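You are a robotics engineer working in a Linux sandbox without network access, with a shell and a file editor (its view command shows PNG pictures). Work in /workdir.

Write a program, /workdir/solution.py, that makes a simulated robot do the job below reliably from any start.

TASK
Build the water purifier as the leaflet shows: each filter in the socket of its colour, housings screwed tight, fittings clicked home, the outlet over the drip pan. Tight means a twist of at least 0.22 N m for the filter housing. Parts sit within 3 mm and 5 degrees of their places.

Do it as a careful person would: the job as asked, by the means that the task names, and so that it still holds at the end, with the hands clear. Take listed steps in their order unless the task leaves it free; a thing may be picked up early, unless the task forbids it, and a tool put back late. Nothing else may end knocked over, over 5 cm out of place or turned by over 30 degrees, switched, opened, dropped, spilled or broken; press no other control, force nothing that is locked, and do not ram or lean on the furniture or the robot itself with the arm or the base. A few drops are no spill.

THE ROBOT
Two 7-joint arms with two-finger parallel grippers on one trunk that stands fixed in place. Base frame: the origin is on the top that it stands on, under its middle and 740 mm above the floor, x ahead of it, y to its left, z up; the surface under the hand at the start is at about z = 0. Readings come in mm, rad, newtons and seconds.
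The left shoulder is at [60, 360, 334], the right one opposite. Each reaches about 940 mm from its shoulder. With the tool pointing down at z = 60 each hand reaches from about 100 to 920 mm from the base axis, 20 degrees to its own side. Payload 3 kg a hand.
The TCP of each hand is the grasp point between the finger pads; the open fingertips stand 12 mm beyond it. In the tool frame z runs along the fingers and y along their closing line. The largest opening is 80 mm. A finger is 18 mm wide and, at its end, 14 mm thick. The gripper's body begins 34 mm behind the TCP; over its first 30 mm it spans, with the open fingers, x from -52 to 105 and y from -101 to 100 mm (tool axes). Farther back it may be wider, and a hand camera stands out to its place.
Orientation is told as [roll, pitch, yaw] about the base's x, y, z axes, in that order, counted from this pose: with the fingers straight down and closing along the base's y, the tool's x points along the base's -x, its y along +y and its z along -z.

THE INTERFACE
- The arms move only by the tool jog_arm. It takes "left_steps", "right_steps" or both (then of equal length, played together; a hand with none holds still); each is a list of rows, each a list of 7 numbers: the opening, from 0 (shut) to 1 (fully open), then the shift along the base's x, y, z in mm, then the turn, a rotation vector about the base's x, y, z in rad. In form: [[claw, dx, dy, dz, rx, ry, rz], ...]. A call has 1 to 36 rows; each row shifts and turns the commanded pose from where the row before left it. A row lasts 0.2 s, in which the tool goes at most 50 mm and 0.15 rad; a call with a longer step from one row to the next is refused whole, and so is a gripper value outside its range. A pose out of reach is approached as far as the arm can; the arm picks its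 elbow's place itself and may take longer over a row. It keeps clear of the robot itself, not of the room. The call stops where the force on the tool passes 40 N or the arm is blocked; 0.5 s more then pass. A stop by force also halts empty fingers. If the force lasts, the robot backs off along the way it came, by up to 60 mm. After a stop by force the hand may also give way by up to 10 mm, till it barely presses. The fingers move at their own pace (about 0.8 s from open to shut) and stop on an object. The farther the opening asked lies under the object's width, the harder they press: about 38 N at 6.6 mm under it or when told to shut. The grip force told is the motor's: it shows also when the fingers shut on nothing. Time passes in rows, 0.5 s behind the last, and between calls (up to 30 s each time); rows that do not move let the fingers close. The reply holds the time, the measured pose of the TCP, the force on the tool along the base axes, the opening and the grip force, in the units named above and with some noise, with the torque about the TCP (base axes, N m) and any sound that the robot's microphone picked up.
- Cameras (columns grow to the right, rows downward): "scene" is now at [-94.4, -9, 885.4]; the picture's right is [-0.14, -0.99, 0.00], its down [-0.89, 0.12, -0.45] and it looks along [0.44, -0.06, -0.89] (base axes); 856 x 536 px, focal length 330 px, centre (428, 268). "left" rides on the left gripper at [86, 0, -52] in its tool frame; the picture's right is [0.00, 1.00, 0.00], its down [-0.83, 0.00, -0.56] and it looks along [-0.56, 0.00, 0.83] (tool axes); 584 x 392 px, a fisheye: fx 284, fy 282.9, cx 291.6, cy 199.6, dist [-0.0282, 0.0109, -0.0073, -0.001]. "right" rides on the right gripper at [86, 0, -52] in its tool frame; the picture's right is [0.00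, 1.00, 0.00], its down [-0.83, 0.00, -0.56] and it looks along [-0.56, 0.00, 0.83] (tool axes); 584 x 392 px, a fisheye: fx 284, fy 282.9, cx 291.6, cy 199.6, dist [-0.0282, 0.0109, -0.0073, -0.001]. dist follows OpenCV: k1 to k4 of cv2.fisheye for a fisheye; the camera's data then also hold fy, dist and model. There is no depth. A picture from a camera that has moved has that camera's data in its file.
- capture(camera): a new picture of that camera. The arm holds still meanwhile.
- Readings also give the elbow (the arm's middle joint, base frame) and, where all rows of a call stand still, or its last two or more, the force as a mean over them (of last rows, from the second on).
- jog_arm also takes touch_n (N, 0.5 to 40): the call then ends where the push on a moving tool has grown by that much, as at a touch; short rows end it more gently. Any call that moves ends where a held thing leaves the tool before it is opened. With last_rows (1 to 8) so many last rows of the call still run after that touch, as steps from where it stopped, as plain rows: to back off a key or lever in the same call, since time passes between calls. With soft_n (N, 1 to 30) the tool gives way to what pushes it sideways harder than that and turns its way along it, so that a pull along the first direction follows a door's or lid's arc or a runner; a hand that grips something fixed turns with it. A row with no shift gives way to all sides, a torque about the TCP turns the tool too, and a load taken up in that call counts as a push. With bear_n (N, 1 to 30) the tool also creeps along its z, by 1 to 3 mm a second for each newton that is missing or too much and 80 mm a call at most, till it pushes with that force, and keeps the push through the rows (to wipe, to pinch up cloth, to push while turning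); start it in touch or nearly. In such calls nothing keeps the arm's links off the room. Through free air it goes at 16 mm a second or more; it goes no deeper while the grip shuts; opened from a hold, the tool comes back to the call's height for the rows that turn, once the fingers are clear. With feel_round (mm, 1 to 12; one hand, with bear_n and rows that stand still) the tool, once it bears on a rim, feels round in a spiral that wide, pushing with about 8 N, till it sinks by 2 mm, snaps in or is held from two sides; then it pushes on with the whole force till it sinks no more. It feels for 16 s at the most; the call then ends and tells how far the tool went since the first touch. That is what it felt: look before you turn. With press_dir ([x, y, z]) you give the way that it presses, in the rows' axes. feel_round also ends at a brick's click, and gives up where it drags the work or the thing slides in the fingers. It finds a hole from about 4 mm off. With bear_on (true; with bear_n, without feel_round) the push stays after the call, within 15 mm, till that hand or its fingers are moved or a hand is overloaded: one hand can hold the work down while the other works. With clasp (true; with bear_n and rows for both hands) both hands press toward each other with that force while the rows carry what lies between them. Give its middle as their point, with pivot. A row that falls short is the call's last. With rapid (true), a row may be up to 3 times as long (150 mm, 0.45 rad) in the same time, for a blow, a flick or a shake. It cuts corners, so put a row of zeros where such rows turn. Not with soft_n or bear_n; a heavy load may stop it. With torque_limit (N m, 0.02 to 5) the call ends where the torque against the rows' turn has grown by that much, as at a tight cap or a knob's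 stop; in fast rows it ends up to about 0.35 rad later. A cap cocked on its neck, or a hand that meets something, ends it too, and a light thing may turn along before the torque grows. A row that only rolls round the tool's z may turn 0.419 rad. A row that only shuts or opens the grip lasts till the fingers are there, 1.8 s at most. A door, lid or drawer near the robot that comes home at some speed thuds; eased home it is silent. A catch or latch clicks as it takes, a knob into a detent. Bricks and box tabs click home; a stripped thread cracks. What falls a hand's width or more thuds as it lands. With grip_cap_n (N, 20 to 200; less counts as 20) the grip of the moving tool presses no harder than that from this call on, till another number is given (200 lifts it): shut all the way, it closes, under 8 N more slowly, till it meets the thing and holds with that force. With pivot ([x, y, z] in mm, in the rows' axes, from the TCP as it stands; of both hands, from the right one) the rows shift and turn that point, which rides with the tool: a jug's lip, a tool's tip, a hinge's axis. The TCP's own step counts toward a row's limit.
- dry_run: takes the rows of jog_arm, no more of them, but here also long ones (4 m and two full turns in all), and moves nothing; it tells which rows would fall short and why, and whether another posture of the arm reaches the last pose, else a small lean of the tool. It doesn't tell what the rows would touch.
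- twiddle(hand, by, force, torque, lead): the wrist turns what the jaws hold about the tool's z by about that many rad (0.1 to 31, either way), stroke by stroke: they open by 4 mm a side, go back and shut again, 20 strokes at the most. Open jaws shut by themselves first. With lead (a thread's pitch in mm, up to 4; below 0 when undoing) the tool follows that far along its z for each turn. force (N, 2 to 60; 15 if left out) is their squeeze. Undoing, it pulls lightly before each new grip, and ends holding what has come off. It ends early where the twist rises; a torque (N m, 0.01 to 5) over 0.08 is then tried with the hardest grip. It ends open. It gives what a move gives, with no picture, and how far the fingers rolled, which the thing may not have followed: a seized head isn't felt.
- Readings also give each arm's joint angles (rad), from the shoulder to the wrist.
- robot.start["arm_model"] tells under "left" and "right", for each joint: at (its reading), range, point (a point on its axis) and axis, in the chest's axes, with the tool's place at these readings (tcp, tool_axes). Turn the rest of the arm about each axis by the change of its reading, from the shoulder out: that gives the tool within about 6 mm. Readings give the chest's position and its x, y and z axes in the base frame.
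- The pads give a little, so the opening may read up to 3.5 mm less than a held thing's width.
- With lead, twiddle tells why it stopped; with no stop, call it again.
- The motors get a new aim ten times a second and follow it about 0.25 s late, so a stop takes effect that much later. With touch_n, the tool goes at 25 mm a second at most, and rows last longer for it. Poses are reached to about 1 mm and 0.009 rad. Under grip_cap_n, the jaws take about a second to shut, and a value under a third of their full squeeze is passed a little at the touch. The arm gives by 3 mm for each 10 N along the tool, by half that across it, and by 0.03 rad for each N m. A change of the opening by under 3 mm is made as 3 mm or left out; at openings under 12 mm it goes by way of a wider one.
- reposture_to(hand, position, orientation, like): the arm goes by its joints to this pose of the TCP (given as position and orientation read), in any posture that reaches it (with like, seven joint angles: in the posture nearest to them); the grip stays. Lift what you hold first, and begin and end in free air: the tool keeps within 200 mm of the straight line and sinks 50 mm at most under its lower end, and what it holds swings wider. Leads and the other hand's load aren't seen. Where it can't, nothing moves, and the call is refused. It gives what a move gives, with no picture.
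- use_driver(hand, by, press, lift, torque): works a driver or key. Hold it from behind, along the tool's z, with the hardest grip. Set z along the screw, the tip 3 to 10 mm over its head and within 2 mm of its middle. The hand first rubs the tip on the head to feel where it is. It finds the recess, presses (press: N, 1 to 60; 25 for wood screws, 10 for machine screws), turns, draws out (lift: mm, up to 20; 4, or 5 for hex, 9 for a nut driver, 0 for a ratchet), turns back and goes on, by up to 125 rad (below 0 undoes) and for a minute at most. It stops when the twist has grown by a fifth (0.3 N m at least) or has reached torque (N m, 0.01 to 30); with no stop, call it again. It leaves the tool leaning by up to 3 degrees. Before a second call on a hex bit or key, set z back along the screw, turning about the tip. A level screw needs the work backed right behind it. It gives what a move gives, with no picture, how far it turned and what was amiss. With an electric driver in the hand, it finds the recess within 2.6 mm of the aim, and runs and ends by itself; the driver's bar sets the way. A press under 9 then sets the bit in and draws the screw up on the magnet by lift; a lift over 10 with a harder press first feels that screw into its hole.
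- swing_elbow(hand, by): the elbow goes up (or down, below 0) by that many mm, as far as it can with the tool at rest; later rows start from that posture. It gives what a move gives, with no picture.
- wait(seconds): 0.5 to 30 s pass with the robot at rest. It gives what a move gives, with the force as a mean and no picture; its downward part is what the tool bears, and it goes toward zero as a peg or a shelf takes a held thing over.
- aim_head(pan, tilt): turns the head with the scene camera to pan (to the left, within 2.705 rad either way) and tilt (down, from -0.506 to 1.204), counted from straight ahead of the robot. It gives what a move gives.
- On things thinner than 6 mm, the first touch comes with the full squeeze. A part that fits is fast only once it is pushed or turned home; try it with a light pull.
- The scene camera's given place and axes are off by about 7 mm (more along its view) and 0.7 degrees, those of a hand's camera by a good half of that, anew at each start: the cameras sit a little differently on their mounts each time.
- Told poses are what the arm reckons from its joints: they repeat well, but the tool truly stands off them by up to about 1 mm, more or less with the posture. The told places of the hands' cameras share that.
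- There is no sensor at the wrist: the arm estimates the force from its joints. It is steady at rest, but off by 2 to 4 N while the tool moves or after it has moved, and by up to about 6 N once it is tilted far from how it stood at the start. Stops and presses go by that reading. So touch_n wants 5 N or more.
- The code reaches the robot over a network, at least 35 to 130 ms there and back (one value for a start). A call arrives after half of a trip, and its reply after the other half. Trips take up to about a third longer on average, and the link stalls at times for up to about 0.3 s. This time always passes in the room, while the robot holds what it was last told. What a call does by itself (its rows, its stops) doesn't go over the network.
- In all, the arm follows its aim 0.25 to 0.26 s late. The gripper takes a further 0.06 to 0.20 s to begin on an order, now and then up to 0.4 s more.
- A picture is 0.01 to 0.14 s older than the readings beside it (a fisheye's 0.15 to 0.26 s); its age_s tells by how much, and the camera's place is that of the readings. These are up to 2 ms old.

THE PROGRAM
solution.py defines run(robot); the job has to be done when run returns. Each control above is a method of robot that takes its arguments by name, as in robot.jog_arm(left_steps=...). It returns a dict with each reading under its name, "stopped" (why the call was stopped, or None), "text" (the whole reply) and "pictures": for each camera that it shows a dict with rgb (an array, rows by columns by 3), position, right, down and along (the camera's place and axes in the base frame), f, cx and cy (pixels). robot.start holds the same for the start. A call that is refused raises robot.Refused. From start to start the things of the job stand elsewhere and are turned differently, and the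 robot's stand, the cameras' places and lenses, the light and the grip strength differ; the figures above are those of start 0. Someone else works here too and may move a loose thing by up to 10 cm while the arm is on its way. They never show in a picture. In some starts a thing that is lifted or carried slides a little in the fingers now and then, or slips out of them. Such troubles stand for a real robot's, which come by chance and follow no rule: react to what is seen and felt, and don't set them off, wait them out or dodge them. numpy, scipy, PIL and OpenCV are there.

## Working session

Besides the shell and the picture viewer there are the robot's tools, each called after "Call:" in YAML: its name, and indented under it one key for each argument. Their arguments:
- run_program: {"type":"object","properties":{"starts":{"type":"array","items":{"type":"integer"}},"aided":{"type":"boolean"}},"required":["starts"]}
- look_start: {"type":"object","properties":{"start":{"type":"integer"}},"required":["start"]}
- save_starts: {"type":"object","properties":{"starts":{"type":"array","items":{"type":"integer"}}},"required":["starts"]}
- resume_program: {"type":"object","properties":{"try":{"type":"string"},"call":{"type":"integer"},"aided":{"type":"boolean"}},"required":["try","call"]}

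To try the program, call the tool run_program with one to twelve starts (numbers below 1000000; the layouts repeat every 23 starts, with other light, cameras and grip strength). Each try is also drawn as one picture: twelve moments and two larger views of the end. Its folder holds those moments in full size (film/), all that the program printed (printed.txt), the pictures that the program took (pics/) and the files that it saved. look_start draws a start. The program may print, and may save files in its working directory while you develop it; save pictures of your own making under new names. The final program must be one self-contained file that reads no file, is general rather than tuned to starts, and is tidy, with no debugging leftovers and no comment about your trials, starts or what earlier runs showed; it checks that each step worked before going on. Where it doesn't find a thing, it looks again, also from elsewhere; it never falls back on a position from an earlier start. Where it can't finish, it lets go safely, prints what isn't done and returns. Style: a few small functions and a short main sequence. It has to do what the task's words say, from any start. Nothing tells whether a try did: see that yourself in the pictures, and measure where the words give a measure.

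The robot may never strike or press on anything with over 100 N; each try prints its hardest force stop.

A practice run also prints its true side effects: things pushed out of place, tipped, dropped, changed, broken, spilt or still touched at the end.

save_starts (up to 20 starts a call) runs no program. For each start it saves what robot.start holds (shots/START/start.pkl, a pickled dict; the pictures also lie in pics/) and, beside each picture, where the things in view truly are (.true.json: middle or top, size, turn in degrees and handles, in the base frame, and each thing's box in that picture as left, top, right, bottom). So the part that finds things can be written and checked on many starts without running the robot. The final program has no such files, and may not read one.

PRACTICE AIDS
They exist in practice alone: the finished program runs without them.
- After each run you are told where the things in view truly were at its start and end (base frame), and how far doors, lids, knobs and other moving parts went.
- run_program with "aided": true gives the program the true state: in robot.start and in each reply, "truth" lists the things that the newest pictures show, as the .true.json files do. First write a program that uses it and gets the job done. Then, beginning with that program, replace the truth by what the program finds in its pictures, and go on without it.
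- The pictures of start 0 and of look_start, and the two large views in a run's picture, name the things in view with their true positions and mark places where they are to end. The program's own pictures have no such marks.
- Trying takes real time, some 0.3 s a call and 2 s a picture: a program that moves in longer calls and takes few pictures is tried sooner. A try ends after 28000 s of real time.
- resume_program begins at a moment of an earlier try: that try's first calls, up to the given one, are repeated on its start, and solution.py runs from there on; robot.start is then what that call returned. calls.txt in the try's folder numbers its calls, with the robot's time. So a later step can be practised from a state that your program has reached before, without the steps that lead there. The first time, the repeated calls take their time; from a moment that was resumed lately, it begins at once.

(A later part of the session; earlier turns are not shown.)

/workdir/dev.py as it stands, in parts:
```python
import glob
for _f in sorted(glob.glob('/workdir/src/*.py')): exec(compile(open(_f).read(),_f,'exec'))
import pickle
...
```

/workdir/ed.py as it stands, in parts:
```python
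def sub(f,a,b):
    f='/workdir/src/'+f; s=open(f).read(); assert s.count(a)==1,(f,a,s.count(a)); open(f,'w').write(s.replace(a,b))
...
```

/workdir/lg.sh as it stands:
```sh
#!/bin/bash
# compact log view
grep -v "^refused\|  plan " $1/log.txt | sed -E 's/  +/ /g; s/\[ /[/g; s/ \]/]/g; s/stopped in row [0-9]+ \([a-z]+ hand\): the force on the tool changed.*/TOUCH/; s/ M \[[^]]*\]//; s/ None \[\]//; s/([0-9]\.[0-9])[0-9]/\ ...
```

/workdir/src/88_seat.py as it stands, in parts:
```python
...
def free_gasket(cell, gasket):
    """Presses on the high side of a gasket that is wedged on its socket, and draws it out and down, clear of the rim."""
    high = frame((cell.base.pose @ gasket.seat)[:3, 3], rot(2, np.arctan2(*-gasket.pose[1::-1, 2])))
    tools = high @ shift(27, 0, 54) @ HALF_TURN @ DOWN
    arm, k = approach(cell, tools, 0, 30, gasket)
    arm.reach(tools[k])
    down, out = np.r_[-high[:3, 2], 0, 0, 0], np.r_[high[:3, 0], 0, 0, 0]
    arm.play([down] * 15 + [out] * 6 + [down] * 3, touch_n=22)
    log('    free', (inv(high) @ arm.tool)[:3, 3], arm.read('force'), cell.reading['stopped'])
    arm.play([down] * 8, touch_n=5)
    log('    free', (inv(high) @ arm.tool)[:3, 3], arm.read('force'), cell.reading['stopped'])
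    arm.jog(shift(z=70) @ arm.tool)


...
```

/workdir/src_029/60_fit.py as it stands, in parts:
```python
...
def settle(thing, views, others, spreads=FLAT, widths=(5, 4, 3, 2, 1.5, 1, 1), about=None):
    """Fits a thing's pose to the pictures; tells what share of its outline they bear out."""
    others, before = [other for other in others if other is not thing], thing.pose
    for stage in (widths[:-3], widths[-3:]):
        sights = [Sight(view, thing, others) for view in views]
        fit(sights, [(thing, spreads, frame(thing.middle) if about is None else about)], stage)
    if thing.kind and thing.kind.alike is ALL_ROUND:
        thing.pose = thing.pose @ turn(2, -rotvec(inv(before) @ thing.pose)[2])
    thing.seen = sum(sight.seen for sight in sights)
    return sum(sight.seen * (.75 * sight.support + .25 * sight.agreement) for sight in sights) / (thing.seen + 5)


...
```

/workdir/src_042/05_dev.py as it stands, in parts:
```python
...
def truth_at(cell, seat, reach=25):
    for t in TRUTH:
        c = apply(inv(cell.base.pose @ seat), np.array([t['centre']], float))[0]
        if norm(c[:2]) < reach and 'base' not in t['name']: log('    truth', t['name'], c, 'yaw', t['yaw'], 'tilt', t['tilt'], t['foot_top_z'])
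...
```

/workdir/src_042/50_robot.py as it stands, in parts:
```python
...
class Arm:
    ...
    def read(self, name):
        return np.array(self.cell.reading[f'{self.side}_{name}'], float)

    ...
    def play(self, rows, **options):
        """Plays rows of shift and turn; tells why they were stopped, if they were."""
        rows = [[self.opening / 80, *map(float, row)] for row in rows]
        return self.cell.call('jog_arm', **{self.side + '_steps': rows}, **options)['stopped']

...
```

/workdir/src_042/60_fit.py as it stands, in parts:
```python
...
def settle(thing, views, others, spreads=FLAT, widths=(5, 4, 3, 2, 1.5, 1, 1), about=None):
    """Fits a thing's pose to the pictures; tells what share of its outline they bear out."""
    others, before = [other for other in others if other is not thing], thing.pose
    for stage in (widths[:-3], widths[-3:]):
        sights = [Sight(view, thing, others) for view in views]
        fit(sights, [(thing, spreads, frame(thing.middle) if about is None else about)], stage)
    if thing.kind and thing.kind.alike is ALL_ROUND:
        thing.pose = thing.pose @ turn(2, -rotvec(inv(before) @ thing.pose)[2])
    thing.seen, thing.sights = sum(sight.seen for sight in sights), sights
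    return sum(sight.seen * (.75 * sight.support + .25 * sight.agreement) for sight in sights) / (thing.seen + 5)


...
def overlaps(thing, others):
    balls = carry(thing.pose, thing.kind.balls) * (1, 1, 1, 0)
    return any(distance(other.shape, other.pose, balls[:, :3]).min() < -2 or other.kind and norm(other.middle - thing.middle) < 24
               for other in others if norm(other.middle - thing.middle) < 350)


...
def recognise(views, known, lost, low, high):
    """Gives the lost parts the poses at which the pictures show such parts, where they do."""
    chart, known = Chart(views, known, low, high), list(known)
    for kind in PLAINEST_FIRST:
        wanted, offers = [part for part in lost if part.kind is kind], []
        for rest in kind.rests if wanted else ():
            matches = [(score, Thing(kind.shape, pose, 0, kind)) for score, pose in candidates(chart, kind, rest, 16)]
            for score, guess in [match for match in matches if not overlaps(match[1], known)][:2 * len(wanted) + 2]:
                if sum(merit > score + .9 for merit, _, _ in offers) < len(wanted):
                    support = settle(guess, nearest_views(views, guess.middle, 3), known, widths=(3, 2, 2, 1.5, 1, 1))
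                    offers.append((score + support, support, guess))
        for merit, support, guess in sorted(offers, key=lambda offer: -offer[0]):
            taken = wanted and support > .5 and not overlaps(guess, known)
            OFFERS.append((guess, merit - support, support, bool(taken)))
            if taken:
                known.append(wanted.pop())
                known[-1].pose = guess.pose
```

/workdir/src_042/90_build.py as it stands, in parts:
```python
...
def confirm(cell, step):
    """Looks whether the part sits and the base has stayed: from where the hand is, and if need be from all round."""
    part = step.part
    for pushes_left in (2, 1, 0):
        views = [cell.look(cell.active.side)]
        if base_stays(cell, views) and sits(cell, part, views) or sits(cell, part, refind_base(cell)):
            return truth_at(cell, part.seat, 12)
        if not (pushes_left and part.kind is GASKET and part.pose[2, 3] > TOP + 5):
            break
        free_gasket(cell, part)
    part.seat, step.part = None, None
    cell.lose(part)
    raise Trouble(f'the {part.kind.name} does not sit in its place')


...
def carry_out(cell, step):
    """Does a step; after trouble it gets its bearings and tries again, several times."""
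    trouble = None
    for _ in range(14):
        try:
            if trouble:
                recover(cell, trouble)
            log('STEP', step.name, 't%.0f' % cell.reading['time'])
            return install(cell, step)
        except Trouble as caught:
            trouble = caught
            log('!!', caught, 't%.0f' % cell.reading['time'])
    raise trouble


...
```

Call:
run_program:
  starts: [1,2,3,5,7,10]
  aided: true

```text
start 1: the program ran to its end; ended at 1050 s after 693 calls; force stops 0; side effects: none; picture: runs/043_start1/film.png
truly, at the start (base frame, mm): purifier base middle [298.0, 139.0, 31.0], turned 178.0 degrees; gasket middle [186.0, 392.0, 4.0], turned 180.0 degrees; sediment filter middle [324.0, -492.0, 48.0], turned -108.0 degrees; gasket middle [212.0, -169.0, 4.0], turned 30.0 degrees; carbon filter middle [370.0, 383.0, 48.0], turned -132.0 degrees; gasket middle [200.0, 513.0, 4.0], turned -73.0 degrees; membrane filter middle [306.0, 590.0, 48.0], turned 104.0 degrees; gasket middle [254.0, -48.0, 4.0], turned 28.0 degrees; mineral filter middle [290.0, -216.0, 48.0], turned 4.0 degrees; drip pan middle [392.0, -85.0, 9.0], turned -83.0 degrees; drip grid middle [310.0, 302.0, 10.0], turned 57.0 degrees; filter housing middle [639.0, 403.0, 29.0], turned -25.0 degrees; filter housing middle [515.0, -259.0, 29.0], turned -136.0 degrees; filter housing middle [344.0, 475.0, 29.0], turned 174.0 degrees; filter housing middle [538.0, -406.0, 29.0], turned 157.0 degrees; pressure gauge middle [126.0, -222.0, 13.0], turned 114.0 degrees
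truly, at the end (base frame, mm): purifier base middle [298.0, 139.0, 31.0], turned 178.0 degrees; gasket middle [161.0, 93.0, 44.0], turned -133.0 degrees; sediment filter middle [324.0, -492.0, 48.0], turned -108.0 degrees; gasket middle [431.0, 82.0, 44.0], turned 44.0 degrees; carbon filter middle [370.0, 383.0, 48.0], turned -132.0 degrees; gasket middle [250.0, 88.0, 44.0], turned 149.0 degrees; membrane filter middle [306.0, 590.0, 48.0], turned 104.0 degrees; gasket middle [340.0, 85.0, 44.0], turned -17.0 degrees; mineral filter middle [290.0, -216.0, 48.0], turned 4.0 degrees; drip pan middle [392.0, -85.0, 9.0], turned -83.0 degrees; drip grid middle [310.0, 302.0, 10.0], turned 57.0 degrees; filter housing middle [639.0, 403.0, 29.0], turned -25.0 degrees; filter housing middle [515.0, -259.0, 29.0], turned -136.0 degrees; filter housing middle [344.0, 475.0, 29.0], turned 174.0 degrees; filter housing middle [538.0, -406.0, 29.0], turned 157.0 degrees; pressure gauge middle [126.0, -222.0, 13.0], turned 114.0 degrees

start 2: the program ran to its end; ended at 977 s after 674 calls; force stops 0; side effects: none; picture: runs/043_start2/film.png
truly, at the start (base frame, mm): purifier base middle [323.0, -71.0, 31.0], turned -91.0 degrees; gasket middle [341.0, 480.0, 4.0], turned -148.0 degrees; sediment filter middle [421.0, -536.0, 48.0], turned 79.0 degrees; gasket middle [490.0, -56.0, 4.0], turned 24.0 degrees; carbon filter middle [237.0, 344.0, 48.0], turned 117.0 degrees; gasket middle [290.0, 191.0, 4.0], turned 37.0 degrees; membrane filter middle [296.0, 292.0, 48.0], turned 82.0 degrees; gasket middle [495.0, -445.0, 4.0], turned -44.0 degrees; mineral filter middle [397.0, -302.0, 48.0], turned 103.0 degrees; drip pan middle [479.0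, -220.0, 9.0], turned -87.0 degrees; drip grid middle [495.0, 133.0, 10.0], turned -20.0 degrees; filter housing middle [165.0, 189.0, 29.0], turned -6.0 degrees; filter housing middle [246.0, -383.0, 29.0], turned 110.0 degrees; filter housing middle [477.0, 289.0, 29.0], turned 132.0 degrees; filter housing middle [249.0, -514.0, 29.0], turned -157.0 degrees; pressure gauge middle [338.0, -393.0, 13.0], turned -54.0 degrees
truly, at the end (base frame, mm): purifier base middle [327.0, -70.0, 31.0], turned -91.0 degrees; gasket middle [375.0, -206.0, 44.0], turned -29.0 degrees; sediment filter middle [421.0, -536.0, 48.0], turned 79.0 degrees; gasket middle [381.0, 63.0, 44.0], turned 26.0 degrees; carbon filter middle [237.0, 344.0, 48.0], turned 117.0 degrees; gasket middle [379.0, -26.0, 44.0], turned -74.0 degrees; membrane filter middle [296.0, 292.0, 48.0], turned 82.0 degrees; gasket middle [377.0, -116.0, 44.0], turned 0.0 degrees; mineral filter middle [397.0, -302.0, 48.0], turned 103.0 degrees; drip pan middle [479.0, -220.0, 9.0], turned -87.0 degrees; drip grid middle [495.0, 133.0, 10.0], turned -20.0 degrees; filter housing middle [165.0, 189.0, 29.0], turned -6.0 degrees; filter housing middle [246.0, -383.0, 29.0], turned 110.0 degrees; filter housing middle [477.0, 289.0, 29.0], turned 132.0 degrees; filter housing middle [249.0, -514.0, 29.0], turned -157.0 degrees; pressure gauge middle [338.0, -393.0, 13.0], turned -54.0 degrees

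start 3: the program ran to its end; ended at 1123 s after 732 calls; force stops 1, the hardest at 40 N; side effects: none; picture: runs/043_start3/film.png
truly, at the start (base frame, mm): purifier base middle [335.0, -150.0, 31.0], turned -90.0 degrees; gasket middle [160.0, -138.0, 4.0], turned -60.0 degrees; sediment filter middle [552.0, -435.0, 48.0], turned 127.0 degrees; gasket middle [512.0, -344.0, 4.0], turned 65.0 degrees; carbon filter middle [369.0, 320.0, 48.0], turned 115.0 degrees; gasket middle [326.0, 178.0, 4.0], turned 176.0 degrees; membrane filter middle [461.0, 409.0, 48.0], turned -14.0 degrees; gasket middle [242.0, -458.0, 4.0], turned -24.0 degrees; mineral filter middle [373.0, -603.0, 48.0], turned 40.0 degrees; drip pan middle [496.0, -146.0, 9.0], turned 80.0 degrees; drip grid middle [469.0, 239.0, 10.0], turned 122.0 degrees; filter housing middle [514.0, 19.0, 29.0], turned 29.0 degrees; filter housing middle [538.0, -529.0, 29.0], turned 13.0 degrees; filter housing middle [67.0, 202.0, 29.0], turned -170.0 degrees; pressure gauge middle [329.0, -460.0, 13.0], turned 32.0 degrees; flow knob middle [192.0, -257.0, 10.0], turned 131.0 degrees
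truly, at the end (base frame, mm): purifier base middle [334.0, -150.0, 31.0], turned -90.0 degrees; gasket middle [386.0, -105.0, 44.0], turned -20.0 degrees; sediment filter middle [552.0, -435.0, 48.0], turned 127.0 degrees; gasket middle [386.0, -194.0, 44.0], turned 46.0 degrees; carbon filter middle [369.0, 320.0, 48.0], turned 115.0 degrees; gasket middle [386.0, -15.0, 44.0], turned 146.0 degrees; membrane filter middle [461.0, 409.0, 48.0], turned -14.0 degrees; gasket middle [385.0, -285.0, 44.0], turned -60.0 degrees; mineral filter middle [373.0, -603.0, 48.0], turned 40.0 degrees; drip pan middle [496.0, -145.0, 9.0], turned 79.0 degrees; drip grid middle [469.0, 239.0, 10.0], turned 122.0 degrees; filter housing middle [514.0, 19.0, 29.0], turned 29.0 degrees; filter housing middle [538.0, -529.0, 29.0], turned 13.0 degrees; filter housing middle [67.0, 202.0, 29.0], turned -170.0 degrees; filter housing middle [134.0, -644.0, 29.0], turned 26.0 degrees; pressure gauge middle [329.0, -460.0, 13.0], turned 32.0 degrees

start 5: the program ran to its end; ended at 939 s after 598 calls; force stops 0; side effects: none; picture: runs/043_start5/film.png
truly, at the start (base frame, mm): purifier base middle [335.0, 250.0, 31.0], turned -90.0 degrees; gasket middle [118.0, 467.0, 4.0], turned 131.0 degrees; sediment filter middle [184.0, 18.0, 48.0], turned -79.0 degrees; gasket middle [97.0, 134.0, 4.0], turned -117.0 degrees; carbon filter middle [383.0, 647.0, 48.0], turned 162.0 degrees; gasket middle [413.0, 764.0, 4.0], turned 101.0 degrees; membrane filter middle [183.0, 371.0, 48.0], turned -113.0 degrees; gasket middle [138.0, -122.0, 4.0], turned 11.0 degrees; mineral filter middle [317.0, -317.0, 48.0], turned -131.0 degrees; drip pan middle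 [306.0, -33.0, 9.0], turned 0.0 degrees; drip grid middle [492.0, 270.0, 10.0], turned 109.0 degrees; filter housing middle [304.0, 548.0, 29.0], turned 16.0 degrees; filter housing middle [509.0, 146.0, 29.0], turned 9.0 degrees; filter housing middle [562.0, 554.0, 29.0], turned 152.0 degrees; filter housing middle [420.0, -94.0, 29.0], turned -13.0 degrees; pressure gauge middle [225.0, -56.0, 13.0], turned 57.0 degrees
truly, at the end (base frame, mm): purifier base middle [335.0, 250.0, 31.0], turned -90.0 degrees; gasket middle [387.0, 116.0, 44.0], turned -29.0 degrees; sediment filter middle [184.0, 18.0, 48.0], turned -79.0 degrees; gasket middle [387.0, 385.0, 44.0], turned 97.0 degrees; carbon filter middle [383.0, 647.0, 48.0], turned 162.0 degrees; gasket middle [387.0, 295.0, 44.0], turned 110.0 degrees; membrane filter middle [183.0, 371.0, 48.0], turned -113.0 degrees; gasket middle [386.0, 205.0, 44.0], turned 27.0 degrees; mineral filter middle [317.0, -317.0, 48.0], turned -131.0 degrees; drip pan middle [306.0, -33.0, 9.0], turned 0.0 degrees; drip grid middle [492.0, 270.0, 10.0], turned 109.0 degrees; filter housing middle [304.0, 548.0, 29.0], turned 16.0 degrees; filter housing middle [509.0, 146.0, 29.0], turned 9.0 degrees; filter housing middle [562.0, 554.0, 29.0], turned 152.0 degrees; filter housing middle [420.0, -94.0, 29.0], turned -13.0 degrees; pressure gauge middle [225.0, -56.0, 13.0], turned 57.0 degrees

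start 7: the program ran to its end; ended at 840 s after 547 calls; force stops 0; side effects: none; picture: runs/043_start7/film.png
truly, at the start (base frame, mm): purifier base middle [335.0, 250.0, 31.0], turned -90.0 degrees; gasket middle [158.0, 484.0, 4.0], turned -110.0 degrees; sediment filter middle [191.0, -143.0, 48.0], turned -77.0 degrees; gasket middle [286.0, -30.0, 4.0], turned 5.0 degrees; carbon filter middle [498.0, 333.0, 48.0], turned 32.0 degrees; gasket middle [240.0, 584.0, 4.0], turned -51.0 degrees; membrane filter middle [360.0, 651.0, 48.0], turned 150.0 degrees; gasket middle [170.0, 250.0, 4.0], turned 88.0 degrees; mineral filter middle [172.0, -252.0, 48.0], turned 9.0 degrees; drip pan middle [493.0, 97.0, 9.0], turned 59.0 degrees; drip grid middle [554.0, 596.0, 10.0], turned 156.0 degrees; filter housing middle [364.0, 554.0, 29.0], turned 90.0 degrees; filter housing middle [402.0, -161.0, 29.0], turned 174.0 degrees; filter housing middle [582.0, 714.0, 29.0], turned -158.0 degrees; filter housing middle [569.0, -63.0, 29.0], turned 34.0 degrees; pressure gauge middle [286.0, -152.0, 13.0], turned -74.0 degrees
truly, at the end (base frame, mm): purifier base middle [335.0, 250.0, 31.0], turned -90.0 degrees; gasket middle [388.0, 115.0, 44.0], turned -178.0 degrees; sediment filter middle [191.0, -143.0, 48.0], turned -77.0 degrees; gasket middle [387.0, 385.0, 44.0], turned -51.0 degrees; carbon filter middle [498.0, 333.0, 48.0], turned 32.0 degrees; gasket middle [386.0, 205.0, 44.0], turned -153.0 degrees; membrane filter middle [360.0, 651.0, 48.0], turned 150.0 degrees; gasket middle [387.0, 296.0, 44.0], turned 44.0 degrees; mineral filter middle [172.0, -252.0, 48.0], turned 9.0 degrees; drip pan middle [493.0,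 97.0, 9.0], turned 59.0 degrees; drip grid middle [554.0, 596.0, 10.0], turned 156.0 degrees; filter housing middle [364.0, 554.0, 29.0], turned 90.0 degrees; filter housing middle [402.0, -161.0, 29.0], turned 174.0 degrees; filter housing middle [582.0, 714.0, 29.0], turned -158.0 degrees; filter housing middle [569.0, -63.0, 29.0], turned 34.0 degrees; pressure gauge middle [286.0, -152.0, 13.0], turned -74.0 degrees

start 10: the program ran to its end; ended at 813 s after 569 calls; force stops 0; side effects: none; picture: runs/043_start10/film.png
truly, at the start (base frame, mm): purifier base middle [341.0, 58.0, 31.0], turned -89.0 degrees; gasket middle [318.0, 333.0, 4.0], turned -179.0 degrees; sediment filter middle [267.0, -401.0, 48.0], turned 14.0 degrees; gasket middle [145.0, 14.0, 4.0], turned 141.0 degrees; carbon filter middle [330.0, 478.0, 48.0], turned -169.0 degrees; gasket middle [408.0, 303.0, 4.0], turned 108.0 degrees; membrane filter middle [192.0, 369.0, 48.0], turned -176.0 degrees; gasket middle [512.0, -124.0, 4.0], turned -177.0 degrees; mineral filter middle [509.0, -59.0, 48.0], turned -93.0 degrees; drip pan middle [431.0, -227.0, 9.0], turned 62.0 degrees; drip grid middle [501.0, 157.0, 10.0], turned -129.0 degrees; filter housing middle [279.0, 569.0, 29.0], turned 169.0 degrees; filter housing middle [56.0, -137.0, 29.0], turned -9.0 degrees; filter housing middle [404.0, 449.0, 51.0], turned -86.0 degrees; filter housing middle [493.0, -376.0, 29.0], turned 165.0 degrees; pressure gauge middle [598.0, -228.0, 13.0], turned 97.0 degrees
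truly, at the end (base frame, mm): purifier base middle [340.0, 58.0, 31.0], turned -89.0 degrees; gasket middle [390.0, 194.0, 44.0], turned -116.0 degrees; sediment filter middle [267.0, -401.0, 48.0], turned 14.0 degrees; gasket middle [394.0, -77.0, 44.0], turned -129.0 degrees; carbon filter middle [330.0, 478.0, 48.0], turned -169.0 degrees; gasket middle [392.0, 14.0, 44.0], turned 104.0 degrees; membrane filter middle [192.0, 369.0, 48.0], turned -176.0 degrees; gasket middle [391.0, 103.0, 44.0], turned -149.0 degrees; mineral filter middle [509.0, -59.0, 48.0], turned -93.0 degrees; drip pan middle [431.0, -227.0, 9.0], turned 62.0 degrees; drip grid middle [501.0, 157.0, 10.0], turned -129.0 degrees; filter housing middle [279.0, 569.0, 29.0], turned 169.0 degrees; filter housing middle [56.0, -137.0, 29.0], turned -9.0 degrees; filter housing middle [404.0, 449.0, 51.0], turned -86.0 degrees; filter housing middle [493.0, -376.0, 29.0], turned 165.0 degrees; pressure gauge middle [598.0, -228.0, 13.0], turned 97.0 degrees
```

```bash
cd /workdir; for s in 1 2 3 5 7 10; do echo == $s; ./lg.sh runs/043_start$s 100 | grep -E "^!!|OFFSET|free|hangs|passed" | sed -E 's/the push on.*//' | tr '\n' '|' | sed -E 's/\| OFFSET/\nOFFSET/g; s/hangs [0-9.]+ \[[-0-9. ]+ ([0-9.]+) ([-0-9.]+) ([-0-9.]+) [-0-9.]+\]/h(\1 \2 \3)/g' | cut -c1-420; echo; done
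```

```text
== 1
 OFFSET 2.7| h(14.9 18.3 -8.7)| h(14.3 14.3 5.3)| free [30.2 0.6 41.9] [-4.1 2.8 10.9] None| free [31.4 0.3 41.2] [0.4 0.9 2.2] TOUCH| h(13.8 3.7 12.0)| h(13.8 10.4 -8.2)| free [33.2 0.2 35.1] [0. 0.9 0.2] None| free [33.1 0.4 27.6] [0.2 1.3 1.1] None| h(7.0 -6.4 -7.4)
OFFSET 2.9| h(15.8 50.3 7.9)| h(14.9 42.8 -9.0)| free [32.9 -0.1 35.4] [-0.5 1.3 -0.7] None| free [33.1 0.0 28.2] [0.7 0.8 1.3] None| h(14.8 49.2 7.3)| h(14.9 43.0 -8.4)| free [32.7 0.2 36.1] [-0.9 0.1 0.] None| free [32.7 -0.0 27.9] [0.5 0.4 1.8] None| h(15.1 43.6 7.2)| h(14.8 41.7 -7.1)|!! the gasket does not sit in its place t337
OFFSET 0.0| h(7.8 -7.3 6.7)
OFFSET 2.9| h(16.2 6.6 26.0)| h(15.2 23.1 -20.1)| free [31.5 0.2 42.2] [-1.6 -0.5 15.2] None| free [32.0 0.1 43.] [1.4 -2.5 4.1] TOUCH| h(14.1 9.7 16.0)| h(14.4 19.0 -1.9)| free [29.6 0.5 42.6] [-2.6 3.8 11.8] None| free [29.8 0.5 42.3] [-0.1 1. 1.1] TOUCH| h(13.6 9.8 -6.7)| h(14.1 12.7 -3.3)|!! the gasket does not sit in its place t617|!! the fingers did not close on the gasket t700| h(8.0 5.7 -4.0)
OFFSET 2.4| h(14.4 -21.0 -18.0)| h(14.5 -23.5 -19.6)| free [35.7 -0.8 40.7] [-5.8 -4.3 14.8] None| free [37.4 -0.7 38.5] [-0.3 1.3 -0.9] TOUCH| h(15.9 -4.5 38.1)| h(15.5 16.5 32.3)| free [33.2 0.1 36.3] [0.1 1.1 -2.8] None| free [33.5 -0.3 28.6] [-0.2 1.7 0.2] None| h(15.4 -8.0 31.7)| h(15.3 -19.8 27.9)|!! the gasket does not sit in its place t914
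OFFSET 0.0| h(8.7 -3.2 13.5)|

== 2
 OFFSET 1.9| h(15. -18.4 0.6)| h(15.6 -9.8 -17.7)| free [32.8 0.2 36.1] [0.3 0. 0.4] None| free [33.2 0.4 28.3] [0.2 0.3 0.5] None| h(6.7 7.8 -3.5)
OFFSET 2.8| h(14.9 23.1 12.4)| h(14.7 23.9 -8.1)| free [35.6 -0.5 41.1] [5.2 1.2 10.1] None| free [37.2 -0.3 38.5] [0.2 0.1 0.1] TOUCH| h(15.4 -23.2 23.9)| h(14.1 -14.8 34.1)| free [29.7 -0.0 44.9] [0.7 -0.1 0.7] TOUCH| free [31.0 0.1 40.9] [-0.8 -0.1 0.7] TOUCH| h(15.5 -22.0 22.7)| h(14.4 -14.4 34.6)|!! the gasket does not sit in its place t293
OFFSET 0.0| h(14.9 -14.1 46.6)| free [32.9 0.8 35.8] [1.1 0.2 0.6] None| free [33.1 0.5 28.1] [0.9 0.6 0.4] None| h(16.1 18.5 31.9)| h(15.0 30.9 -3.3)| free [33.2 -0.4 36.0] [-0.3 -1. 0.1] None| free [33.0 -0.3 27.7] [-0.5 -0.5 0.1] None| h(15.7 18.8 31.4)| h(15.1 -12.4 45.5)|!! the gasket does not sit in its place t516
OFFSET 0.0| h(7.7 16.4 7.0)
OFFSET 2.0| h(15.4 -18.8 6.3)| h(16.0 -18.5 0.0)| free [33.3 0.2 36.6] [-0.1 -1.5 0.7] None| free [33.3 0.3 28.1] [0.5 -0.5 0.3] None| h(6.0 0.2 -6.9)
OFFSET 2.7| h(15.3 4.3 28.0)| h(15.3 13.7 25.0)| free [31.6 -0.4 41.8] [-1.6 0.3 12.4] None| free [32.8 0.2 41.8] [0.2 0.5 0.4] TOUCH| h(15.9 3.5 33.4)| h(15.7 -7.5 34.4)| free [32.6 0.5 36.1] [1.2 1.1 0.1] None| free [32.5 0.2 27.4] [1.9 0.4 0.2] None| h(16.1 14.1 29.3)| h(15.8 -6.6 33.8)|!! the gasket does not sit in its place t851
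OFFSET 0.0| h(9.2 10.7 3.8)|

== 3
 OFFSET 2.7| h(14.2 15.6 12.6)| h(15.0 14.9 14.1)| free [32.5 0.5 35.5] [-0.8 0.4 1.] None| free [32.8 -0.3 28.1] [0.1 0.4 1.2] None| h(8.2 -1.1 -5.7)
OFFSET 2.9| h(13.5 -4.4 2.6)| h(13.2 8.3 29.8)| free [33.6 0.0 36.8] [-0.9 1. 0.8] None| free [33.8 -0.0 28.5] [0. 1.1 1.6] None| h(16.2 -44.2 13.3)| h(12.2 2.4 0.7)| free [33.9 -0.3 36.0] [-1.4 0.5 0.9] None| free [33.5 -0.0 28.0] [-1. -0.4 0.7] None| h(19.5 -2.1 22.3)| h(11.0 4.3 5.0)|!! the gasket does not sit in its place t349|!! the gasket slipped out of the fingers t475|!! the fingers did not close on the gaske
OFFSET 0.0| h(7.7 -8.7 -9.1)
OFFSET 2.7| h(15.7 -2.3 20.4)| h(16.0 -19.9 15.2)| * jog_arm t747 stopped in row 17 (left hand): the force on the tool passed its limit at 40 N (the r| free [28.2 0.0 41.7] [-0.9 1.3 0.7] stopped in row 17 (left hand): the force on the tool passed its| free [28.5 -0.5 34.7] [-1.7 1.2 3.2] None| h(0. -0.4 1.0)
OFFSET 2.1| h(14.9 -9.1 29.4)| h(15.8 -20.9 -7.9)| free [29.0 0.5 42.6] [3. 3. 11.9] None| free [29.1 0.5 42.7] [-0.9 0.3 2.6] TOUCH| h(16.7 0.4 25.2)| h(16.2 -1.0 25.3)| free [29.7 0.0 42.2] [1.4 -0.6 10.5] None| free [31.3 -0.3 42.3] [0.6 0.2 2.1] TOUCH| h(14.9 -13.3 -5.8)| h(14.9 -13.7 -2.1)|!! the gasket does not sit in its place t948
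OFFSET 0.0| h(15.4 -8.4 -5.2)| free [32.8 -0.3 37.8] [-2.6 3.9 7.] None| free [33.2 -0.6 34.5] [-0.9 1. 0.8] TOUCH| h(8.0 7.1 -1.4)|

== 5
 OFFSET 2.1| h(1.3 -7.9 1.7)
OFFSET 2.4| h(14.5 -10. 22.8)| h(14.9 17.7 23.6)| free [34.8 -0.4 41.7] [-5. 1.8 7.6] None| free [36.8 -0.6 39.0] [-1.4 -0.6 -1.6] TOUCH| h(16.1 43.5 10.4)| h(15.9 45.0 28.7)| free [33.1 0.2 36.1] [-0.1 0. 0.1] None| free [33.1 -0.0 28.1] [0. 1. -0.6] None| h(15.6 33.6 12.8)| h(15.2 37.1 33.9)|!! the gasket does not sit in its place t282
OFFSET 0.0| h(7.3 1.6 10.1)
OFFSET 1.8| h(15.0 8.2 18.8)| free [30.3 -0.5 41.3] [1.7 -7.6 5.9] None| free [31.9 -0.0 41.5] [-2.3 -1.8 -2.7] TOUCH| h(16.6 -12.1 11.1)| h(15.4 -7.8 -7.0)| free [33.1 0. 38.0] [-2.7 -2.9 0.8] None| free [32.7 0.2 28.2] [-2.9 -3. -2.1] None| h(16.1 -23.6 17.2)|!! the gasket is not where it was t543
OFFSET 2.6| h(15.6 5.2 34.9)| h(15.9 -8.1 33.6)| free [32.7 -0.1 35.6] [-0.7 -1.9 1.3] None| free [33.2 -0.4 28.0] [-0.3 -1.7 0.6] None| h(15.3 0.5 33.3)| h(16.0 12.8 34.5)| free [33.1 0.4 35.6] [-0.9 -1.6 -1.9] None| free [32.9 0.4 27.4] [-0.2 -1.4 -3.] None| h(15.0 0.2 33.0)| h(15.5 0.5 34.3)|!! the gasket does not sit in its place t753
OFFSET 0.0| h(12.9 -14.1 0.4)| h(14.3 8.0 5.0)| free [33.2 -0.2 38.4] [-1.3 -2.4 4.] None| free [32.9 -0.3 28.3] [0.3 -0.4 -0.4] None| h(15.0 -17.7 17.2)|

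== 7
 OFFSET 2.4| h(7.1 2.4 -8.6)
OFFSET 2.2| h(15. 16.8 9.9)| h(14.3 9.9 11.9)| free [33.7 0.2 37.3] [-0.1 -3.1 2.2] None| free [33.3 0.2 27.8] [0. -1.6 1.] None| h(6.2 -1.8 0.8)
OFFSET 2.9| h(15.2 9.1 29.7)| h(14.9 -0.1 33.3)| free [35.4 0.1 41.5] [2.2 -0.6 9.9] None| free [36.5 0.3 38.9] [-1.1 -0.8 -0.6] TOUCH| h(15.5 -30.4 24.6)| h(14.4 -33.5 11.7)| free [33.2 0.2 35.9] [0.4 -0.9 2.2] None| free [33.1 -0.0 28.1] [1.7 -1. 0.5] None| h(16.3 -34.4 14.1)| h(15.2 -32.7 1.2)|!! the gasket does not sit in its place t338
OFFSET 0.0| h(6.5 7.0 -2.3)|!! the gasket is not where it was t489
OFFSET 1.9| h(14.6 -16.5 20.2)| h(14.8 1.5 31.4)| free [35.5 -0.6 40.9] [-4.6 0.4 11.1] None| free [33.3 -0.4 28.5] [0.7 -0.9 0.6] None| h(10.2 0.6 14.4)| h(15.6 -16.0 33.6)| free [32.4 -0.2 36.3] [-0.5 -1.7 1.4] None| free [32.5 -0.1 28.3] [1.7 -0.4 2.] None| h(18.2 -6.7 19.3)| h(15.8 -16.4 34.2)|!! the gasket does not sit in its place t697
OFFSET 0.0| h(9.2 -2.8 8.8)|

== 10
 OFFSET 2.3| h(15.9 -0.2 27.4)| h(14.4 20.4 19.6)| free [35.7 0.2 41.8] [2.2 4.5 6.5] None| free [36.3 0.0 39.6] [2.1 0.5 -1.4] TOUCH| h(16.4 43.9 -9.7)| h(16.1 -40.3 -21.1)| free [33.1 -0.2 36.2] [2.1 -0.2 -0.5] None| free [32.9 -0.1 28.0] [1.7 -0.4 -1.1] None| h(16.8 54.7 6.7)| h(16.5 -39.8 -21.3)|!! the gasket does not sit in its place t226
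OFFSET 0.0| h(6.5 8.9 -1.1)
OFFSET 2.8| h(15.1 21.7 -12.1)| h(14.0 -21.0 -5.9)| free [32.7 0.0 38.4] [0.6 0.6 5.6] None| free [33.4 -0.0 37.8] [1. -0.9 1.3] TOUCH| h(11.7 1.6 -4.3)| h(11.5 4.4 -5.0)| free [33.0 -0.0 36.3] [2.4 -0.3 -1.3] None| free [33.0 0.2 28.5] [3.1 0.4 -1.6] None| h(8.1 2.0 13.4)
OFFSET 3.0| h(15.1 -24.9 10.6)| h(14.2 -2.5 40.1)| free [30.4 0.3 42.4] [2.9 1.7 14.7] None| free [32.2 0.2 42.7] [-0.4 -0.4 3.2] TOUCH| h(14.9 -6.0 17.6)| h(13.9 -0.7 23.8)| free [29.6 0.2 41.8] [4.3 2.5 14.6] None| free [29.3 0.0 42.1] [2.3 0.4 2.9] TOUCH| h(14.5 -8.7 -11.4)| h(14.1 2.5 21.1)|!! the gasket does not sit in its place t599
OFFSET 0.0| hangs 0.7 [-0.2 0.2 -0.6 2.3 0.1 89.8]
OFFSET 2.0| h(14.6 10.8 -13.6)| h(15.3 1. 20.7)| free [33.1 0.1 38.7] [-2.1 1.1 8.1] None| free [33.1 0.3 28.4] [0.7 -0.3 1.9] None| h(15.8 10.3 23.5)|
```

```bash
cd /workdir; python3 - <<'E'
from ed import *
sub('88_seat.py',"""    arm.play([down] * 15 + [out] * 6 + [down] * 3, touch_n=22)
""","""    arm.play([down] * 15 + [out] * 6, touch_n=22)
    lag = round(np.clip(33 - (inv(high) @ arm.tool)[0, 3], 0, 3))
    arm.play([out] * lag + [down] * 3, touch_n=12)
""")
sub('90_build.py',"""        except Trouble as caught:
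            trouble = caught
""","""        except (Trouble, cell.robot.Refused) as caught:
            trouble = caught
            print(f'Trouble with the step "{step.name}": {trouble}.')
""")
E
cat > build.py <<'E'
import glob,re
DOC='''"""Builds the water purifier as its leaflet shows.

The hand cameras survey the table, and the shapes of the kit are fitted to their pictures. Then each part in turn is
fetched, lined up with its seat, put in by touch and checked by sight. After any trouble the robot sets down what it
holds, looks for whatever has moved or fallen, and takes the step up again. Lengths are in mm, angles in rad."""
'''
text=DOC+'\n\n\n'.join(open(f).read().strip('\n') for f in sorted(glob.glob('/workdir/src/*.py')) if '05_dev' not in f)+'\n'
drop=re.compile(r'^\s*(log\(|say\(|note\(|dump\(|save\(|OFFERS|TAG\[|guess\.info|if .*: log\(|first = support; steady = 0)')
text='\n'.join(l for l in text.split('\n') if not drop.match(l))
for a,b in [("return truth_at(cell, part.seat, 12)","return")]:
    assert text.count(a)==1,a
    text=text.replace(a,b)
text=re.sub(r'\n{4,}','\n\n\n',text)
open('/workdir/final.py','w').write(text)
E
python3 - <<'E'
import sys; sys.path.insert(0,'/workdir')
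from ed import *
sub('60_fit.py',"thing.seen, thing.sights = sum(sight.seen for sight in sights), sights","thing.seen = sum(sight.seen for sight in sights)")
sub('60_fit.py',"""        for merit, support, guess in sorted(offers, key=lambda offer: -offer[0]):
            taken = wanted and support > .5 and not overlaps(guess, known)
            OFFERS.append((guess, merit - support, support, bool(taken)))
            if taken:
""","""        for _, support, guess in sorted(offers, key=lambda offer: -offer[0]):
            if wanted and support > .5 and not overlaps(guess, known):
""")
E
python3 build.py; wc final.py; python3 -m pyflakes final.py; which black yapf autopep8 pycodestyle flake8 ruff; awk '{l=length($0); if(l>120)a++; if(l>130)b++; if(l>140)c++} END{print a,b,c}' final.py; grep -n -E "log\(|say\(|truth|TRUTH|off\(|p6\(" final.py | grep -v np.log
```

```text
  2061  13487 104375 final.py
59 14 3
python3.13: No module named pyflakes
which: no black in (/usr/local/sbin:/usr/local/bin:/usr/sbin:/usr/bin:/sbin:/bin)
which: no yapf in (/usr/local/sbin:/usr/local/bin:/usr/sbin:/usr/bin:/sbin:/bin)
which: no autopep8 in (/usr/local/sbin:/usr/local/bin:/usr/sbin:/usr/bin:/sbin:/bin)
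which: no pycodestyle in (/usr/local/sbin:/usr/local/bin:/usr/sbin:/usr/bin:/sbin:/bin)
which: no flake8 in (/usr/local/sbin:/usr/local/bin:/usr/sbin:/usr/bin:/sbin:/bin)
which: no ruff in (/usr/local/sbin:/usr/local/bin:/usr/sbin:/usr/bin:/sbin:/bin)
```

```bash
cd /workdir; awk 'length($0)>120{print FILENAME":"FNR": "$0}' src/*.py | grep -v -E "05_dev|: +(log\(|if .*: log\()" | cut -c5-
```

```text
20_arm.py:73:         ((-7, 7), (2, 12), 10, 2), ((-7, 7), (12,), 1, 2), ((0,), (7,), 0, 9), ((0,), (10,), -14, 12), ((0,), (13,), -28, 13))
30_kit.py:24:     return ([box(WHITE, (-189.4, -99.4, 2), (189.4, 99.4, TOP - 2), step=8), box(WHITE, (-188, -98, 9), (188, 98, TOP), step=500)]
30_kit.py:25:             + [lathe(colour, [(23.1, 0), (23.1, RIM - TOP)], seat, 18.5) for seat, (_, colour) in zip(SEATS, SOCKETS.values())]
30_kit.py:68:     its ways to rest, the squeeze in N that it takes, and the blur in mm with which a picture shows its foot in the hand."""
30_kit.py:95: LEAFLET = [box(WHITE, (-210, 0, 4), (210, 3, 301), turn(0, -.52), 8), box(WHITE, (-205, 15, 0), (205, 150, 21), step=40)]
30_kit.py:97:               {4.8: [shift(y=y) @ G for y in (-25.3, 25.3) for G in low_grasps(0, 3.5, [0]) + low_grasps(0, 2.2, TILTS[1:])]},
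30_kit.py:100: FILTERS = [Kind(name + ' filter', [lathe(WHITE, [(18, 0), (18, 15)]), lathe(colour, [(17, 15), (17, 94.3), (15.3, 96)])],
30_kit.py:104: HOUSING = Kind('housing', [lathe(CLEAR, [(26.6, 0), (26.6, 80)]), lathe(WHITE, [(28.7, 80), (28.7, 98.5), (26.2, 101)])], ALL_ROUND,
30_kit.py:106:                 53: side_grasps(0, 50, 27, (-70, -90, -110, 70, 90, 110)) + side_grasps(0, 18, 27, (-90, -115, 90, 115))},
30_kit.py:107:                {57: pinches(1, (0, 0, 90)), 53: pinches(1, (0, 0, 14), (0, 0, 38), (0, 0, 62))}, [lying(26.6, -.025)], blur=6)
30_kit.py:109:                   lathe(WHITE, [(9.5, 0), (9.5, 11.2)], shift(x), 5, 1.7), lathe(WHITE, [(8.5, 11.2), (8.5, 26.3), (5.3, 30)], shift(x), step=1.7))]
30_kit.py:113:                30: lying_grasps(20, 15, (0, -22, 22, 45)) + lying_grasps(-20, 15, (0, -22, 22, 45)), 10: lying_grasps(0, 20.4, [0])},
30_kit.py:117: KNOB = Kind('knob', [lathe(BLUE, [(16, 0), (16, 9)], bore=5), lathe(BLUE, [(16, 9), (16, 17.5), (13.5, 20)])], ALL_ROUND,
30_kit.py:118:             {32: low_grasps(0, 5, TILTS)}, {32: pinches(1, (0, 0, 10)), 20: pinches(2, (-5, 0, 10), (5, 0, 10))}, blur=2)
30_kit.py:119: GAUGE = Kind('gauge', [lathe(CHROME, [(11, 0), (11, 14)], bore=5), lathe(CHROME, [(20, 14), (20, 24.6)]), lathe(WHITE, [(19, 24.6), (18.6, 26)])],
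30_kit.py:125:            {71: pinches(0, (0, -14, 9), (0, 0, 9), (0, 14, 9)), 55: pinches(1, (-22, 0, 9), (0, 0, 9), (22, 0, 9))}, blur=2)
30_kit.py:129:             {62: pinches(0, (0, -14, 15), (0, 14, 15)), 46: pinches(1, (-18, 0, 12), (0, 0, 12), (18, 0, 12))}, blur=1.5)
30_kit.py:131:               {9: [T @ G for T in HALF_TURN for z in (55, 95) for G in side_grasps(QUARTER, z, 21.7 - z / 8, (-42, -55, -70, -90, 55, 70, 90))]
35_view.py:27:                      np.maximum(pale * (1 - .4 * ramp(light, 4.65, 4.9)), .5 * ramp(np.hypot(red, blue), .42, .3) * ramp(light, 3.7, 4)),
35_view.py:81:         bent = t * np.polyval([*lens['dist'][::-1], 1], np.minimum(t * t, 2)) if 'dist' in lens else np.tan(t.clip(0, 1.5))
50_robot.py:71:         """Goes slowly down till it pushes with a force; unlike a press, this does not plunge where the work gives way."""
50_robot.py:76:         """Goes straight by the joints to a posture, in pieces that the robot accepts; tells whether it took that one."""
60_fit.py:51:         gate = np.where(self.outline[:, None], .05 + .3 * inner + ramp(inner - outer, 0, .5), .05 + .3 * np.maximum(inner, outer))
60_fit.py:119:         grid = np.meshgrid(self.heights, *(np.arange(a - 25 * cell, b + 25 * cell, cell) for a, b in zip(low, high)), indexing='ij')
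60_fit.py:163:             scores.append(sum(w * self.votes.take(8 * self.cells + k, mode='clip') for w, k in zip(weights, offsets)) - 1)
60_fit.py:183:     return chart.matches(kind.shape, pose, reach + 12, np.arange(0, 2 * np.pi / turns, 7 / reach if turns < 3 else 7), count)
60_fit.py:188:     return any(distance(other.shape, other.pose, balls[:, :3]).min() < -2 or other.kind and norm(other.middle - thing.middle) < 24
65_find.py:10:     """For each pixel, how much more it looks like each colour than like the bare table or base; and where that is told."""
65_find.py:22:             rest = light[plate] - terms @ np.linalg.lstsq(terms * weights[:, None], light[plate] * weights, rcond=None)[0]
65_find.py:31:     """A grid of points, each with the colours that the pictures show there unaccounted for, and its gap to known things."""
65_find.py:35:         grid = np.stack(np.meshgrid(*(np.arange(a, b, step) for a, b in zip(self.low, (*high, 190))), indexing='ij'), -1)
65_find.py:49:         self.gap = 3 * np.concatenate([clutter.room(np.dstack([points, 0 * points[..., 0]])).ravel() for points in grid])
65_find.py:54:         return np.ravel_multi_index(np.moveaxis(np.round((points - self.low) / self.step).astype(int), -1, 0), self.size, 'clip')
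65_find.py:70:             return votes[:, :n].mean(1) - .5 * votes[:, n:].clip(0).mean(1) - .03 * (self.gap[k[:, :n]].min(1) - 4).clip(0)
65_find.py:85:             niche = np.c_[poses[:, :2, 3] // 90, (poses[:, 2, :3] @ ups.reshape(-1, 3).T).argmax(1) % ups.shape[1]] @ (9000, 90, 1)
65_find.py:93:             tried = poses @ frame(moves[:, :3], Rotation.from_rotvec(moves[:, 3:] / norm(cloud, axis=1).mean()).as_matrix())
70_survey.py:128:     looks = sum((likeness(sample(view.rgb, view.project(rims))) * sample(view.open, view.project(rims))[..., None]).mean(1)
70_survey.py:146:     recognise(views + close, cell.things(), cell.parts, cell.middle[:2] - TABLE / 2 + 20, cell.middle[:2] + TABLE / 2 - 20)
75_search.py:21:     """Whether pictures that show a part's place well fail to show the part there. Several close ones also refit its pose."""
75_search.py:24:              if norm(ray := view.pose[:3, 3] - part.middle) < min(600, 3 * ray[2]) and Sight(view, part, others).clear > .6]
75_search.py:87:     """Finds the base and the parts that have left their places: at the leads, then round a spot, then all over the table."""
75_search.py:109:         if merit > .5 and any(part.kind is guess.kind for part in cell.lost()) and not overlaps(guess, cell.things(cell.base)):
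75_search.py:116:     others = [Thing(part.shape, pose @ inv(cell.base.pose) @ part.pose, 2) for part in cell.parts if part.seat is not None]
80_choose.py:37:     """The holds for taking a part up from where it rests; in a tight spot, with more poses, a shorter way and less play."""
80_choose.py:48:         found = [Holds(cell, kind, part.pose @ finer, [Thing(t.shape, t.pose, t.doubt / 4) for t in things], 45, 6, spare=True)]
80_choose.py:54:     """Tool poses that stand a held part on the table at the origin, with the angle by which each leaves it from rest."""
80_choose.py:122:     costs = np.resize(costs[best], len(more)) + more + 5 * (4 - Clutter(things).room(carry(tools @ arm.held, part.kind.balls)).min(1))
85_handle.py:12:     costs = [cost + extra(q) + np.minimum(cost, 5).mean() + .2 * (arm is not cell.active) for arm, (cost, q) in zip(cell.arms, rated)]
85_handle.py:85:         fits = [fitted(spreads, aside=aside, skew=skew) for aside in (0, -7, 7) for skew in (0, -.2, .2) if steady < .45]
85_handle.py:138:     costs = start.costs + [12 * releases(kind, inv(grasp), width)[1].min() + (k >= kind.usual) if np.isfinite(start.costs[:, k]).any()
85_handle.py:151:     hindered = -Clutter([Thing(thing.shape, thing.pose, 1) for thing in things]).room(paths).clip(None, 0).min(-1).sum(-1)
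85_handle.py:162:     tools = (frame(tops)[:, None, None] @ ALL_ROUND[:, None] @ low_grasps(0, 0, (0, -15, 15, -30, 30, 50))).reshape(-1, 4, 4)
88_seat.py:21:     """Presses on the high side of a gasket that is wedged on its socket, and draws it out and down, clear of the rim."""
88_seat.py:37:     """Lowers a part into its seat; where it stops on a rim, presses and tries a little to each side while the grip holds steady."""
88_seat.py:108:     return view.pose[2, 3] > TOP + 70 and whole.seen > 20 and (support < .3 or norm(whole.pose @ inv(cell.base.pose) @ goal - goal) > 6)
90_build.py:20:             + [Step(f'housing {k}', HOUSING, seat @ shift(z=8), slide_in, 88, 10, 2.5) for k, seat in enumerate(SEATS, 1)]
90_build.py:23:                Step('drip pan', PAN, PAN_SEAT, slide_in, 5, slack=2), Step('drip grid', GRID, PAN_SEAT @ shift(z=4), slide_in, 14, 3),
90_build.py:30:         if part in cell.things() and part.kind not in FILTERS and norm(part.middle - (cell.base.pose @ step.seat)[:3, 3]) < 220:
90_build.py:99:     step.part = step.part or next((part for part in cell.parts if part.kind is step.kind and part.seat is step.seat), None)
```

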